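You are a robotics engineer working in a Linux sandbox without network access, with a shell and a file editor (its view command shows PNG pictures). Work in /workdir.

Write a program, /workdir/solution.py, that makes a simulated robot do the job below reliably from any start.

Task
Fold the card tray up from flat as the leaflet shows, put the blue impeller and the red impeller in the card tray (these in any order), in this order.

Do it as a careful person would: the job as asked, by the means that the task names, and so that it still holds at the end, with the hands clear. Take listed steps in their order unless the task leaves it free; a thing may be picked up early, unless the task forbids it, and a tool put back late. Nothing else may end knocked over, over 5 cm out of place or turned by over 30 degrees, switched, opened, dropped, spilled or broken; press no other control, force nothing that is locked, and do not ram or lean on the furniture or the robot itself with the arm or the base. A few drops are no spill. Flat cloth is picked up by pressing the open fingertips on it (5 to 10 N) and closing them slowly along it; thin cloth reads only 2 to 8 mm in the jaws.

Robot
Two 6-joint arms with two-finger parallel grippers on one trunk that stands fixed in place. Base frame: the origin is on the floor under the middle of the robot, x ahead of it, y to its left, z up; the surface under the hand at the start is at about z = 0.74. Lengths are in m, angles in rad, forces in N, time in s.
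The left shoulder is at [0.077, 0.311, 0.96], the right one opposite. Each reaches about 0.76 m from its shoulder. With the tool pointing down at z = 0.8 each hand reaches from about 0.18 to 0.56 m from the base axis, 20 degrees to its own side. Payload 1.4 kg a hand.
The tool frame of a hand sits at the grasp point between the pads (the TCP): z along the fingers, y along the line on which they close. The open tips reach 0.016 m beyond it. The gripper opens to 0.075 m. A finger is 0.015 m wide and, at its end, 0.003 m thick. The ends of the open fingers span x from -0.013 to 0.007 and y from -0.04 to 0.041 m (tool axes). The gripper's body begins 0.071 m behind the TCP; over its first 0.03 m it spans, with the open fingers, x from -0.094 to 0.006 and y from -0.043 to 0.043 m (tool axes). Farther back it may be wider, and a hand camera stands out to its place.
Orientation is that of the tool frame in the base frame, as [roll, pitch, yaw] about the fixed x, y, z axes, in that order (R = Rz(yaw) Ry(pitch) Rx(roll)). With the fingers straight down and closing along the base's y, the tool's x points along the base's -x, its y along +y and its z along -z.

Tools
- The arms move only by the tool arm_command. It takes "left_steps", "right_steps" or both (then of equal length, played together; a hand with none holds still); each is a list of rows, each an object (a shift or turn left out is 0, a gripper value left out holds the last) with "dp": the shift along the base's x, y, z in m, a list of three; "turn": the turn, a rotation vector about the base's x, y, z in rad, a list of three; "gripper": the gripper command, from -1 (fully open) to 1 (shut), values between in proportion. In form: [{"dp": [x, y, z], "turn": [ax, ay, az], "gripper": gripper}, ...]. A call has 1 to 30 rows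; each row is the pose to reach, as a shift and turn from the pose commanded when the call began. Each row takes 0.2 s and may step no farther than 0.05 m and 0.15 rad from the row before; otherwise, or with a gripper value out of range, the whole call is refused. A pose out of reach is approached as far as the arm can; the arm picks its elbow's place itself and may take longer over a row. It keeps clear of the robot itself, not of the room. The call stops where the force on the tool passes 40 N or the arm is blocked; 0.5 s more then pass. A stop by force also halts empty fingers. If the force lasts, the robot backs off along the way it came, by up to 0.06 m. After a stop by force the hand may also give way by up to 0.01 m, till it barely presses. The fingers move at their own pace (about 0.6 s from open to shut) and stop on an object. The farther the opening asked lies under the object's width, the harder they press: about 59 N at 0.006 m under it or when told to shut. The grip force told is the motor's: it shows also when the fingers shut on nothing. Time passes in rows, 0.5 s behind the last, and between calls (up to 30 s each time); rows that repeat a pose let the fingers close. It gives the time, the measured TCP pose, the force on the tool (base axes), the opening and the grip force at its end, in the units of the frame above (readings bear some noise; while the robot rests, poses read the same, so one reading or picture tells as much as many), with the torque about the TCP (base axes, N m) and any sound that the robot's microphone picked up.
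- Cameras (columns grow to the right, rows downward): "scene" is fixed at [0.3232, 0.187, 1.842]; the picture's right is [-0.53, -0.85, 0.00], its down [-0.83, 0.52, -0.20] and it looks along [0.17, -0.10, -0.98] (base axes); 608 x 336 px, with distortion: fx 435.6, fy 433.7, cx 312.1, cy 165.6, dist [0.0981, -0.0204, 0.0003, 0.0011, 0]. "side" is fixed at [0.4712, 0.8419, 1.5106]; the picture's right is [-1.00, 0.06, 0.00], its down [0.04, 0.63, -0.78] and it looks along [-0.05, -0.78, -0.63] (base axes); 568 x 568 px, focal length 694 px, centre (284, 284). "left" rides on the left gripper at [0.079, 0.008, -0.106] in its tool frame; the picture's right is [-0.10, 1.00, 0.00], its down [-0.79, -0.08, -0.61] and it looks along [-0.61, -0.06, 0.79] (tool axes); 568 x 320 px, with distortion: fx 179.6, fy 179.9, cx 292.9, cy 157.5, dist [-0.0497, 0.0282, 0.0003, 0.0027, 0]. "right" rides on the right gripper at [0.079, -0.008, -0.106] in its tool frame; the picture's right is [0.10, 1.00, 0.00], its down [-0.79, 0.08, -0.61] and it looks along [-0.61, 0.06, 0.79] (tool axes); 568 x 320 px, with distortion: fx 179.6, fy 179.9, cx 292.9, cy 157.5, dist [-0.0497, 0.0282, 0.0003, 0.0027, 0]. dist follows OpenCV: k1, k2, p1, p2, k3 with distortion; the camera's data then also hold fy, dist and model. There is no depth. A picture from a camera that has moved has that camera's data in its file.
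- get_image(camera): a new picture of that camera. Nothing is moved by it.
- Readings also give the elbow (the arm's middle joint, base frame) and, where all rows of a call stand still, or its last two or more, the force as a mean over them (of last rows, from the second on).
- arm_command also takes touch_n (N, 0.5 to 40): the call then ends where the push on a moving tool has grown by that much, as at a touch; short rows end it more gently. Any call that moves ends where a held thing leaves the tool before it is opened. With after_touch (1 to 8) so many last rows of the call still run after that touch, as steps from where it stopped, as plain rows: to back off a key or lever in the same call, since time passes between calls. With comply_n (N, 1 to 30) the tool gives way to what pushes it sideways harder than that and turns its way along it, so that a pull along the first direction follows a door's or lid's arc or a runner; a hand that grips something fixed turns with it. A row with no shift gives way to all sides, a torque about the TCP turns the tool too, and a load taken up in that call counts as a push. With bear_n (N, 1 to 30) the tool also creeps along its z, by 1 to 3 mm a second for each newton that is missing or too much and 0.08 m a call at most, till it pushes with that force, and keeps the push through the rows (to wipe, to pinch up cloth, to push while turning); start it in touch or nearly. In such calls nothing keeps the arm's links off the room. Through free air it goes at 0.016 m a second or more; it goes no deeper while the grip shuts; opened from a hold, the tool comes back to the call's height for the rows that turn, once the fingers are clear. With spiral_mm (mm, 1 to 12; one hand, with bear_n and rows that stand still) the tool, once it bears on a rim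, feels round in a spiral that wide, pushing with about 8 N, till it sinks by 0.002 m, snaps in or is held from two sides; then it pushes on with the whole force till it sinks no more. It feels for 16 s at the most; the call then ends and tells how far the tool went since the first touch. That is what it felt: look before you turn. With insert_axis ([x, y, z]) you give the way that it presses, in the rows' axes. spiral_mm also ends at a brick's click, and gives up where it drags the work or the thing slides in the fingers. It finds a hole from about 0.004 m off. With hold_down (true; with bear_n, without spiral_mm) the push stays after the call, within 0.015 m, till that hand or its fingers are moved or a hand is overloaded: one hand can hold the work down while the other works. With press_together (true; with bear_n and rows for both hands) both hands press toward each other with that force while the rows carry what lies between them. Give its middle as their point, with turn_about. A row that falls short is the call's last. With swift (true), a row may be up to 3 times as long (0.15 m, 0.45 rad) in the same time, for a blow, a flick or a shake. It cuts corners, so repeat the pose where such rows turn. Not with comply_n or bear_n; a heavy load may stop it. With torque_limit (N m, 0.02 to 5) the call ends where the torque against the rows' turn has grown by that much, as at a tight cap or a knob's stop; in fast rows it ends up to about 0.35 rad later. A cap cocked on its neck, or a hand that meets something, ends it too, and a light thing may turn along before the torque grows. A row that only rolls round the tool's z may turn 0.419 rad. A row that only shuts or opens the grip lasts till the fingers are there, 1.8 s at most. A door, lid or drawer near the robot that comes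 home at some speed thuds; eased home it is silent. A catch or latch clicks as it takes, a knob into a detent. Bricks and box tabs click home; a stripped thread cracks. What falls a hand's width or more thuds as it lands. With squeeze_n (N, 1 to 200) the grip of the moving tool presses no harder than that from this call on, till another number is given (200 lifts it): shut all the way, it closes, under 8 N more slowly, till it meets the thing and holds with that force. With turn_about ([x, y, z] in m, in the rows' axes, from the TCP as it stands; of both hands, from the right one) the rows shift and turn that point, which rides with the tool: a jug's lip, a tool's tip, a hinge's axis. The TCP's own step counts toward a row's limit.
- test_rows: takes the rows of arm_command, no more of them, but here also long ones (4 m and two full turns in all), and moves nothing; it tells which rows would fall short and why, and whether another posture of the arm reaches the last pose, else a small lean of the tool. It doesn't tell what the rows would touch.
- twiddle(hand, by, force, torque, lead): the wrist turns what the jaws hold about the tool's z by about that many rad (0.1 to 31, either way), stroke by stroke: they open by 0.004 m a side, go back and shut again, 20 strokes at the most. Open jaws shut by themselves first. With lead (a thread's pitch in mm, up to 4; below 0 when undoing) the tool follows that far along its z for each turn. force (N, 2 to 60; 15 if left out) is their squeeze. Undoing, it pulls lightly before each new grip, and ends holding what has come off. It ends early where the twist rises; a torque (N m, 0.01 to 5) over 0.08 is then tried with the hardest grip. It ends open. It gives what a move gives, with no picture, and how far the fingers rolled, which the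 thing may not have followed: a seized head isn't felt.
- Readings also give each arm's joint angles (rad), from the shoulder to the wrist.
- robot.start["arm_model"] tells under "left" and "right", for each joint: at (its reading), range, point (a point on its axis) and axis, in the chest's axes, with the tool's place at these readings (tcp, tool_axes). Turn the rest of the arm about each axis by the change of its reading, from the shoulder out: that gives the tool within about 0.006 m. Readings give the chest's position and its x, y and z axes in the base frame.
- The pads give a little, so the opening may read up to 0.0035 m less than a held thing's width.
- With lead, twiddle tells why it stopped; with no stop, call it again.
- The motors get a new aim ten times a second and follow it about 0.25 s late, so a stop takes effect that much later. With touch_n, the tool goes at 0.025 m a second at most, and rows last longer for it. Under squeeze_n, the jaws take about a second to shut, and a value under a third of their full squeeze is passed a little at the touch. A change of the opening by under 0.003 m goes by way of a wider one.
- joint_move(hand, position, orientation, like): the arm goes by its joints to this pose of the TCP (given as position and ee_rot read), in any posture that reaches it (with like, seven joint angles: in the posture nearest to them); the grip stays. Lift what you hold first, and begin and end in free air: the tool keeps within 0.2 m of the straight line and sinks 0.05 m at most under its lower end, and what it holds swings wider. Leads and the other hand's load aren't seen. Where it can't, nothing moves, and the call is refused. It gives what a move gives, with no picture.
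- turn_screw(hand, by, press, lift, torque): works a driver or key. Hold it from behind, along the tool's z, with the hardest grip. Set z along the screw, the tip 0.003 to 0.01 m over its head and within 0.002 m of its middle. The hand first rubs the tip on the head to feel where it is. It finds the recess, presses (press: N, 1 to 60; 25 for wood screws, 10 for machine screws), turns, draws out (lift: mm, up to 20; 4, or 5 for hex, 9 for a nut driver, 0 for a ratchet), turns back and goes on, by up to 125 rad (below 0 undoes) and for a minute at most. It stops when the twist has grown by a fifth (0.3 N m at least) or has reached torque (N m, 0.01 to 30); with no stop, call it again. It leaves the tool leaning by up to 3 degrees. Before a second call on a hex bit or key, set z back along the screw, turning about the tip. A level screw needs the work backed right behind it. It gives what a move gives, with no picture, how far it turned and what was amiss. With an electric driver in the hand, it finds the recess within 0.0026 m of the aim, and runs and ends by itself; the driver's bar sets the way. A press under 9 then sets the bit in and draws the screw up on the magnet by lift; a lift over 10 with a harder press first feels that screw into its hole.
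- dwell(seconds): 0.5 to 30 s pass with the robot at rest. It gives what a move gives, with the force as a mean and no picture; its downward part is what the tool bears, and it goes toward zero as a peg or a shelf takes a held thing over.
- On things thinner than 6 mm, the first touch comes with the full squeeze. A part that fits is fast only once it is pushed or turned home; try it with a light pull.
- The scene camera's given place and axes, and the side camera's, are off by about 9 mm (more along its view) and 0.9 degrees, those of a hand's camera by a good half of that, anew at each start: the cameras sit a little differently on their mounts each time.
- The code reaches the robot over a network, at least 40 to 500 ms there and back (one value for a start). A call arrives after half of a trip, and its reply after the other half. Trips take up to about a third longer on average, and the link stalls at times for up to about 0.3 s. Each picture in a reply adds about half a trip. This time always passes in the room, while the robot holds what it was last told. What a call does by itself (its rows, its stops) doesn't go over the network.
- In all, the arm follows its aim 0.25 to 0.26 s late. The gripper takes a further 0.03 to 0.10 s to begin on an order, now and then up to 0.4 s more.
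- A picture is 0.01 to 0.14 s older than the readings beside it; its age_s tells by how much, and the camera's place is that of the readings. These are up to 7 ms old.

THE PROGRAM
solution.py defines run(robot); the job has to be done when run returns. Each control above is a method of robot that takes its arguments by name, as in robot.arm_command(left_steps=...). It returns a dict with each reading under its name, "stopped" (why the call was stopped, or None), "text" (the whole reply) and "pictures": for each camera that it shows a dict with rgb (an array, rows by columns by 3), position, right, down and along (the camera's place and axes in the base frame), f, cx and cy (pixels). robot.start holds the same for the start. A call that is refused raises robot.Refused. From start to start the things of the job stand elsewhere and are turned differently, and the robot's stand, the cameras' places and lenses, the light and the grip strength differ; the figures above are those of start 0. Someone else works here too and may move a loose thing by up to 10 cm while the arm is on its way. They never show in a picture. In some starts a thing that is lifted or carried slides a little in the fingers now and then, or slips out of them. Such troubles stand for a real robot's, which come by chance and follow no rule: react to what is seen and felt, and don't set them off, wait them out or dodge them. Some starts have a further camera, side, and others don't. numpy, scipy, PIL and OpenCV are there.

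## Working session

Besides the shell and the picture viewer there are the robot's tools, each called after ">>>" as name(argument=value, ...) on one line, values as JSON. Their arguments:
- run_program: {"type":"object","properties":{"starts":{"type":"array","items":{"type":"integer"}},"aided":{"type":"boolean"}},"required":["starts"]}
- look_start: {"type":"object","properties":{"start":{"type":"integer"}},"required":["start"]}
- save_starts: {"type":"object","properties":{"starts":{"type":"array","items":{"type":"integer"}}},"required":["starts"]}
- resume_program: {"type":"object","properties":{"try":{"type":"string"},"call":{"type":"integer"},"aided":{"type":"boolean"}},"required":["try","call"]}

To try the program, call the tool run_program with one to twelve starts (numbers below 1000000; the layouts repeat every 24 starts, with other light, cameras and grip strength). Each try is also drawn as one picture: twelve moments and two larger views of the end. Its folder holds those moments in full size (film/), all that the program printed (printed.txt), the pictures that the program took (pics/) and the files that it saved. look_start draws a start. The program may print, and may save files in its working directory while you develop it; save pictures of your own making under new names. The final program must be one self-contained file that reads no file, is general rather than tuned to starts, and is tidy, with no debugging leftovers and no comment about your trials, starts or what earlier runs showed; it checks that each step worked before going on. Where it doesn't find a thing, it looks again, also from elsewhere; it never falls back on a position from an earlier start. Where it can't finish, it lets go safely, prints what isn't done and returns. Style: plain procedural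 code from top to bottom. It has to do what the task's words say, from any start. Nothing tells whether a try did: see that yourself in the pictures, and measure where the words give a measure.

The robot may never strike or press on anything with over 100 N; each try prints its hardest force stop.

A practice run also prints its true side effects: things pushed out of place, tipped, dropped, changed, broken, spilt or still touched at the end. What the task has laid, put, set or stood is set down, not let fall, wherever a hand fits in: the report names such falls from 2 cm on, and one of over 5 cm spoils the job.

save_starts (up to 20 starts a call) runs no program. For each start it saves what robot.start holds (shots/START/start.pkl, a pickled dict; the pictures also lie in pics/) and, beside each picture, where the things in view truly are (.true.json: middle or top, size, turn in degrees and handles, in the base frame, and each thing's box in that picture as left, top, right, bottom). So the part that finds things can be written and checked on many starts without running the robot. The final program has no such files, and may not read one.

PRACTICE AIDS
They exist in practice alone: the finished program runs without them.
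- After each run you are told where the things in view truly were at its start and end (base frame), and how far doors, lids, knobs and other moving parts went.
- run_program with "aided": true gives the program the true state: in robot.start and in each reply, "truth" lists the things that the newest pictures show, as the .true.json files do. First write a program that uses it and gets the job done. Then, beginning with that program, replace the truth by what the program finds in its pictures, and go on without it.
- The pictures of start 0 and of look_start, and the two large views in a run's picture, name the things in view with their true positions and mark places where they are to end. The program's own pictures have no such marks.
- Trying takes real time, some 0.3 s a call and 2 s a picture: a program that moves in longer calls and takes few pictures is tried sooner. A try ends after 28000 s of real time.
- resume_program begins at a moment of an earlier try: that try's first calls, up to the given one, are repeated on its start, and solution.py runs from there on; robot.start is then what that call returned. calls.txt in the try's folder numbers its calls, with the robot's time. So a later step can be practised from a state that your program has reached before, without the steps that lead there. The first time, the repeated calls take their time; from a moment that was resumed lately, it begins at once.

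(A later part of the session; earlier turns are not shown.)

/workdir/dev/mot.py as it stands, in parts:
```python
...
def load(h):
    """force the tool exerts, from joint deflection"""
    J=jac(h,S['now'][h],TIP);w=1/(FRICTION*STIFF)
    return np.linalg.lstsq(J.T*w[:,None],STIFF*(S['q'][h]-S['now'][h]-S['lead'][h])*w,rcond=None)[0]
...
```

View /workdir/v/a.png

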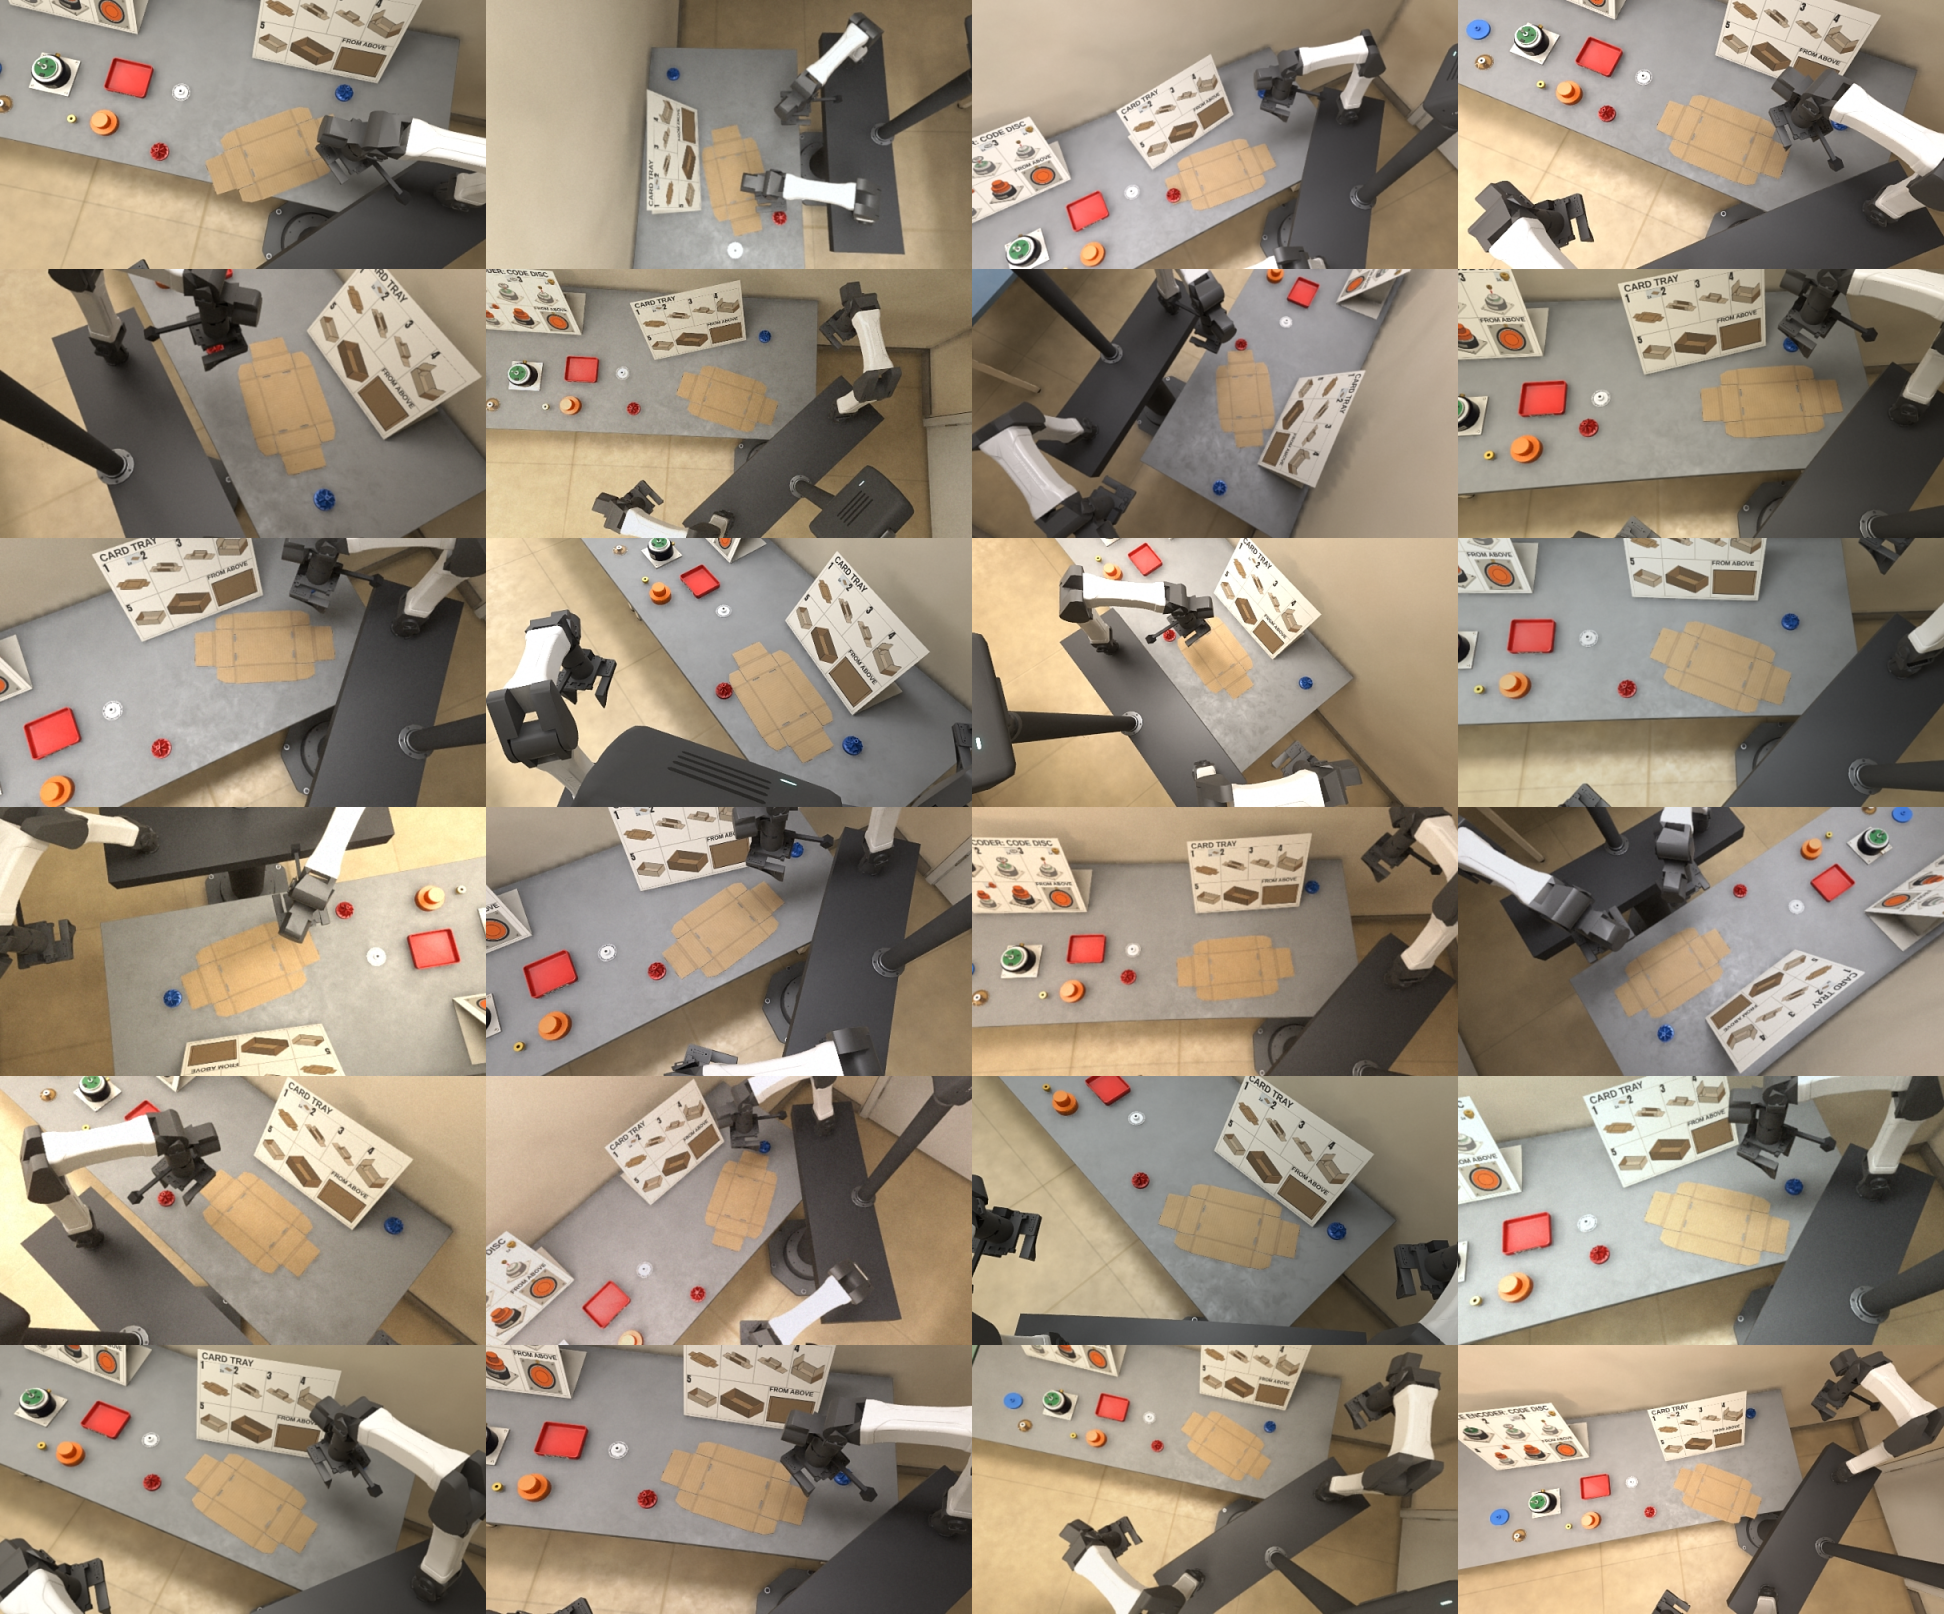

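```bash
cd /workdir; python3 - <<'E'
import json,glob,numpy as np
for i in range(24):
    d={}
    for f in glob.glob(f'shots/{i}/pics/*.true.json'):
        for x in json.load(open(f))['things']: d[x['name']]=x
    g=lambda n:(d[n]['centre'][:2]+[d[n].get('yaw')]) if n in d else None
    b=g('blue impeller');r=g('red impeller')
    D=lambda p,s:round(float(np.hypot(p[0]-0.06,p[1]-0.3*s)),2) if p else None
    print(i,'card',g('card tray'),'leaf',g('leaflet'),d.get('leaflet',{}).get('size'),'blue',b and b[:2],D(b,-1),'red',r and r[:2],D(r,1),'disc',g('new disc'))
print(d.keys());print(d['red impeller'],d['leaflet'])
E
ls runs/*/pics/*right.png | wc -l
```

```text
0 card [0.408, 0.009, -102.0] leaf None None blue [0.457, -0.286] 0.4 red [0.606, 0.317] 0.55 disc None
1 card [0.511, 0.163, -76.0] leaf None None blue [0.79, -0.288] 0.73 red [0.337, 0.317] 0.28 disc [0.51, 0.44, -82.0]
2 card [0.47, 0.018, -141.0] leaf None None blue [0.4, -0.407] 0.36 red [0.617, 0.165] 0.57 disc None
3 card [0.434, -0.007, 45.0] leaf [0.646, -0.318, -135.0] [0.42, 0.193, 0.265] blue [0.337, -0.393] 0.29 red [0.66, 0.321] 0.6 disc None
4 card [0.446, -0.001, -103.0] leaf None None blue [0.395, -0.302] 0.34 red [0.335, 0.263] 0.28 disc [0.46, 0.39, -82.0]
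5 card [0.419, -0.032, 30.0] leaf None None blue [0.515, -0.348] 0.46 red [0.659, 0.3] 0.6 disc None
6 card [0.503, 0.127, -57.0] leaf None None blue [0.586, -0.259] 0.53 red [0.377, 0.34] 0.32 disc None
7 card [0.369, -0.153, -134.0] leaf None None blue [0.44, -0.363] 0.39 red [0.73, 0.29] 0.67 disc None
8 card [0.421, -0.155, 23.0] leaf None None blue [0.351, -0.408] 0.31 red [0.594, 0.25] 0.54 disc None
9 card [0.488, -0.079, 38.0] leaf None None blue [0.358, -0.311] 0.3 red [0.478, 0.1] 0.46 disc None
10 card [0.389, 0.047, 87.0] leaf None None blue [0.616, -0.308] 0.56 red [0.279, 0.24] 0.23 disc None
11 card [0.446, 0.008, 23.0] leaf None None blue [0.381, -0.26] 0.32 red [0.599, 0.264] 0.54 disc None
12 card [0.477, -0.06, -78.0] leaf None None blue [0.53, -0.318] 0.47 red [0.344, 0.274] 0.29 disc [0.51, 0.34, -82.0]
13 card [0.445, -0.006, -123.0] leaf [0.647, -0.239, -146.0] [0.42, 0.193, 0.265] blue [0.297, -0.379] 0.25 red [0.601, 0.207] 0.55 disc None
14 card [0.482, 0.01, -131.0] leaf None None blue [0.483, -0.455] 0.45 red [0.744, 0.315] 0.68 disc None
15 card [0.442, -0.092, -93.0] leaf None None blue [0.607, -0.235] 0.55 red [0.328, 0.302] 0.27 disc None
16 card [0.452, 0.013, 90.0] leaf None None blue [0.731, -0.324] 0.67 red [0.301, 0.288] 0.24 disc [0.46, 0.39, -82.0]
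17 card [0.395, -0.074, -111.0] leaf [0.673, -0.277, -138.0] [0.42, 0.193, 0.265] blue [0.283, -0.308] 0.22 red [0.581, 0.302] 0.52 disc None
18 card [0.465, -0.081, -101.0] leaf None None blue [0.463, -0.419] 0.42 red [0.602, 0.221] 0.55 disc None
19 card [0.402, -0.048, 16.0] leaf [0.683, -0.223, -125.0] [0.42, 0.193, 0.265] blue [0.248, -0.28] 0.19 red [0.642, 0.224] 0.59 disc None
20 card [0.482, 0.004, 34.0] leaf [0.728, -0.141, -123.0] [0.42, 0.193, 0.265] blue [0.47, -0.383] 0.42 red [0.654, 0.272] 0.59 disc None
21 card [0.496, 0.022, -147.0] leaf [0.704, -0.213, -137.0] [0.42, 0.193, 0.265] blue [0.317, -0.255] 0.26 red [0.621, 0.252] 0.56 disc None
22 card [0.47, -0.105, 24.0] leaf None None blue [0.432, -0.331] 0.37 red [0.638, 0.167] 0.59 disc None
23 card [0.466, 0.061, -166.0] leaf None None blue [0.566, -0.395] 0.51 red [0.68, 0.333] 0.62 disc None
dict_keys(['card tray', 'blue impeller', 'card tray inside', 'red impeller'])
89Traceback (most recent call last):
  File "<stdin>", line 10, in <module>
KeyError: 'leaflet'
```

```bash
cd /workdir; python3 - <<'E'
import json,glob,numpy as np,cv2
C=[]
for f in glob.glob('shots/*/pics/*.true.json'):
    for x in json.load(open(f))['things']:
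        if 'impeller' in x['name']:
            b=x.get('box') or [v for k,v in x.items() if 'box' in k][0];C.append((min(b[2]-b[0],b[3]-b[1]),f,b,x))
C.sort(key=lambda c:-c[0]);print(C[0][3])
T=[]
for s,f,b,x in C[:12]:
    im=cv2.imread(f.replace('.true.json','.png'));cx,cy=int((b[0]+b[2])/2),int((b[1]+b[3])/2);r=int(s*0.8)
    im=cv2.copyMakeBorder(im,99,99,99,99,0);T.append(cv2.resize(im[cy+99-r:cy+99+r,cx+99-r:cx+99+r],(300,300),interpolation=cv2.INTER_CUBIC));print(f,s)
cv2.imwrite('v/a.png',np.vstack([np.hstack(T[i:i+4]) for i in(0,4,8)]))
E
```

```text
Traceback (most recent call last):
  File "<stdin>", line 6, in <module>
IndexError: list index out of range
```

View /workdir/v/a.png

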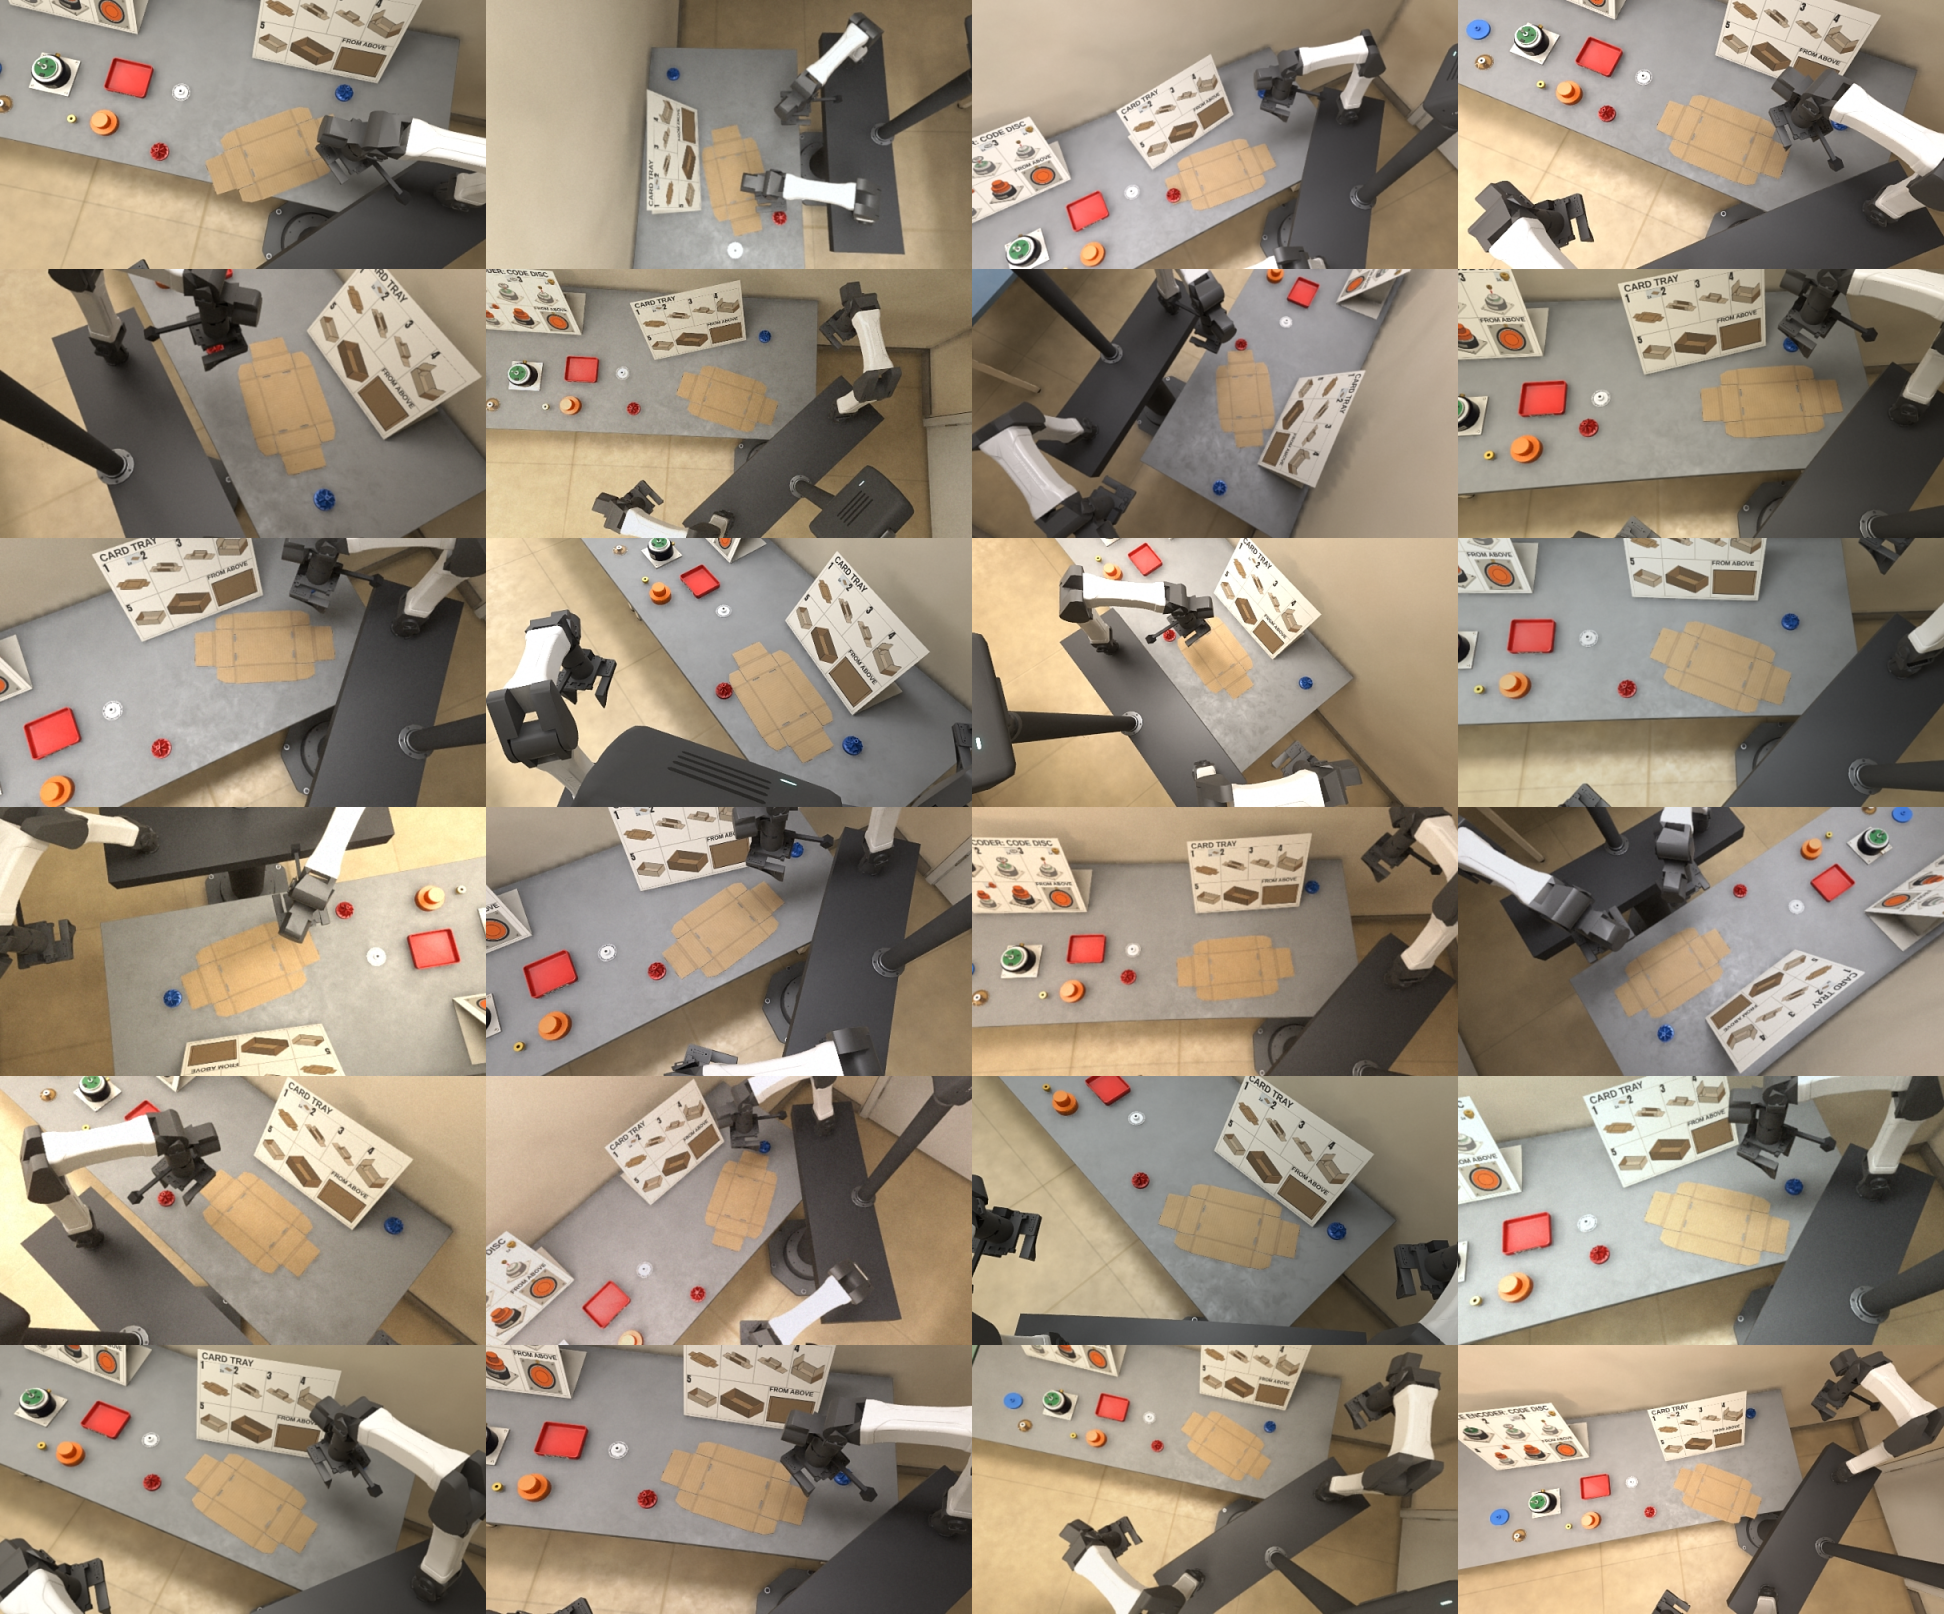

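```bash
cd /workdir; python3 - <<'E'
import json,glob,numpy as np,cv2
C=[]
for f in glob.glob('shots/*/pics/*.true.json'):
    for x in json.load(open(f))['things']:
        if 'impeller' in x['name']:
            b=[v for k,v in x.items() if isinstance(v,list) and len(v)==4]
            if b:b=b[0];C.append((min(b[2]-b[0],b[3]-b[1]),f,b,x))
C.sort(key=lambda c:-c[0]);print(C[0][3])
T=[]
for s,f,b,x in C[:8]:
    im=cv2.imread(f.replace('.true.json','.png'));cx,cy=int((b[0]+b[2])/2),int((b[1]+b[3])/2);r=int(s*0.7)
    im=cv2.copyMakeBorder(im,99,99,99,99,0);T.append(cv2.resize(im[cy+99-r:cy+99+r,cx+99-r:cx+99+r],(240,240),interpolation=cv2.INTER_CUBIC));print(f,s)
cv2.imwrite('v/b.png',np.vstack([np.hstack(T[i:i+4]) for i in(0,4)]))
E
```

```text
{'name': 'red impeller', 'centre': [0.601, 0.207, 0.763], 'size': [0.056, 0.056, 0.047], 'yaw': 100.0, 'tilt': 0, 'foot_top_z': [0.74, 0.787], 'box': [188, 461, 243, 517]}
shots/13/pics/000_side.true.json 55
shots/22/pics/000_side.true.json 49
shots/15/pics/000_side.true.json 48
shots/3/pics/000_side.true.json 46
shots/0/pics/000_side.true.json 45
shots/18/pics/000_side.true.json 45
shots/16/pics/000_side.true.json 45
shots/10/pics/000_left.true.json 44
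```

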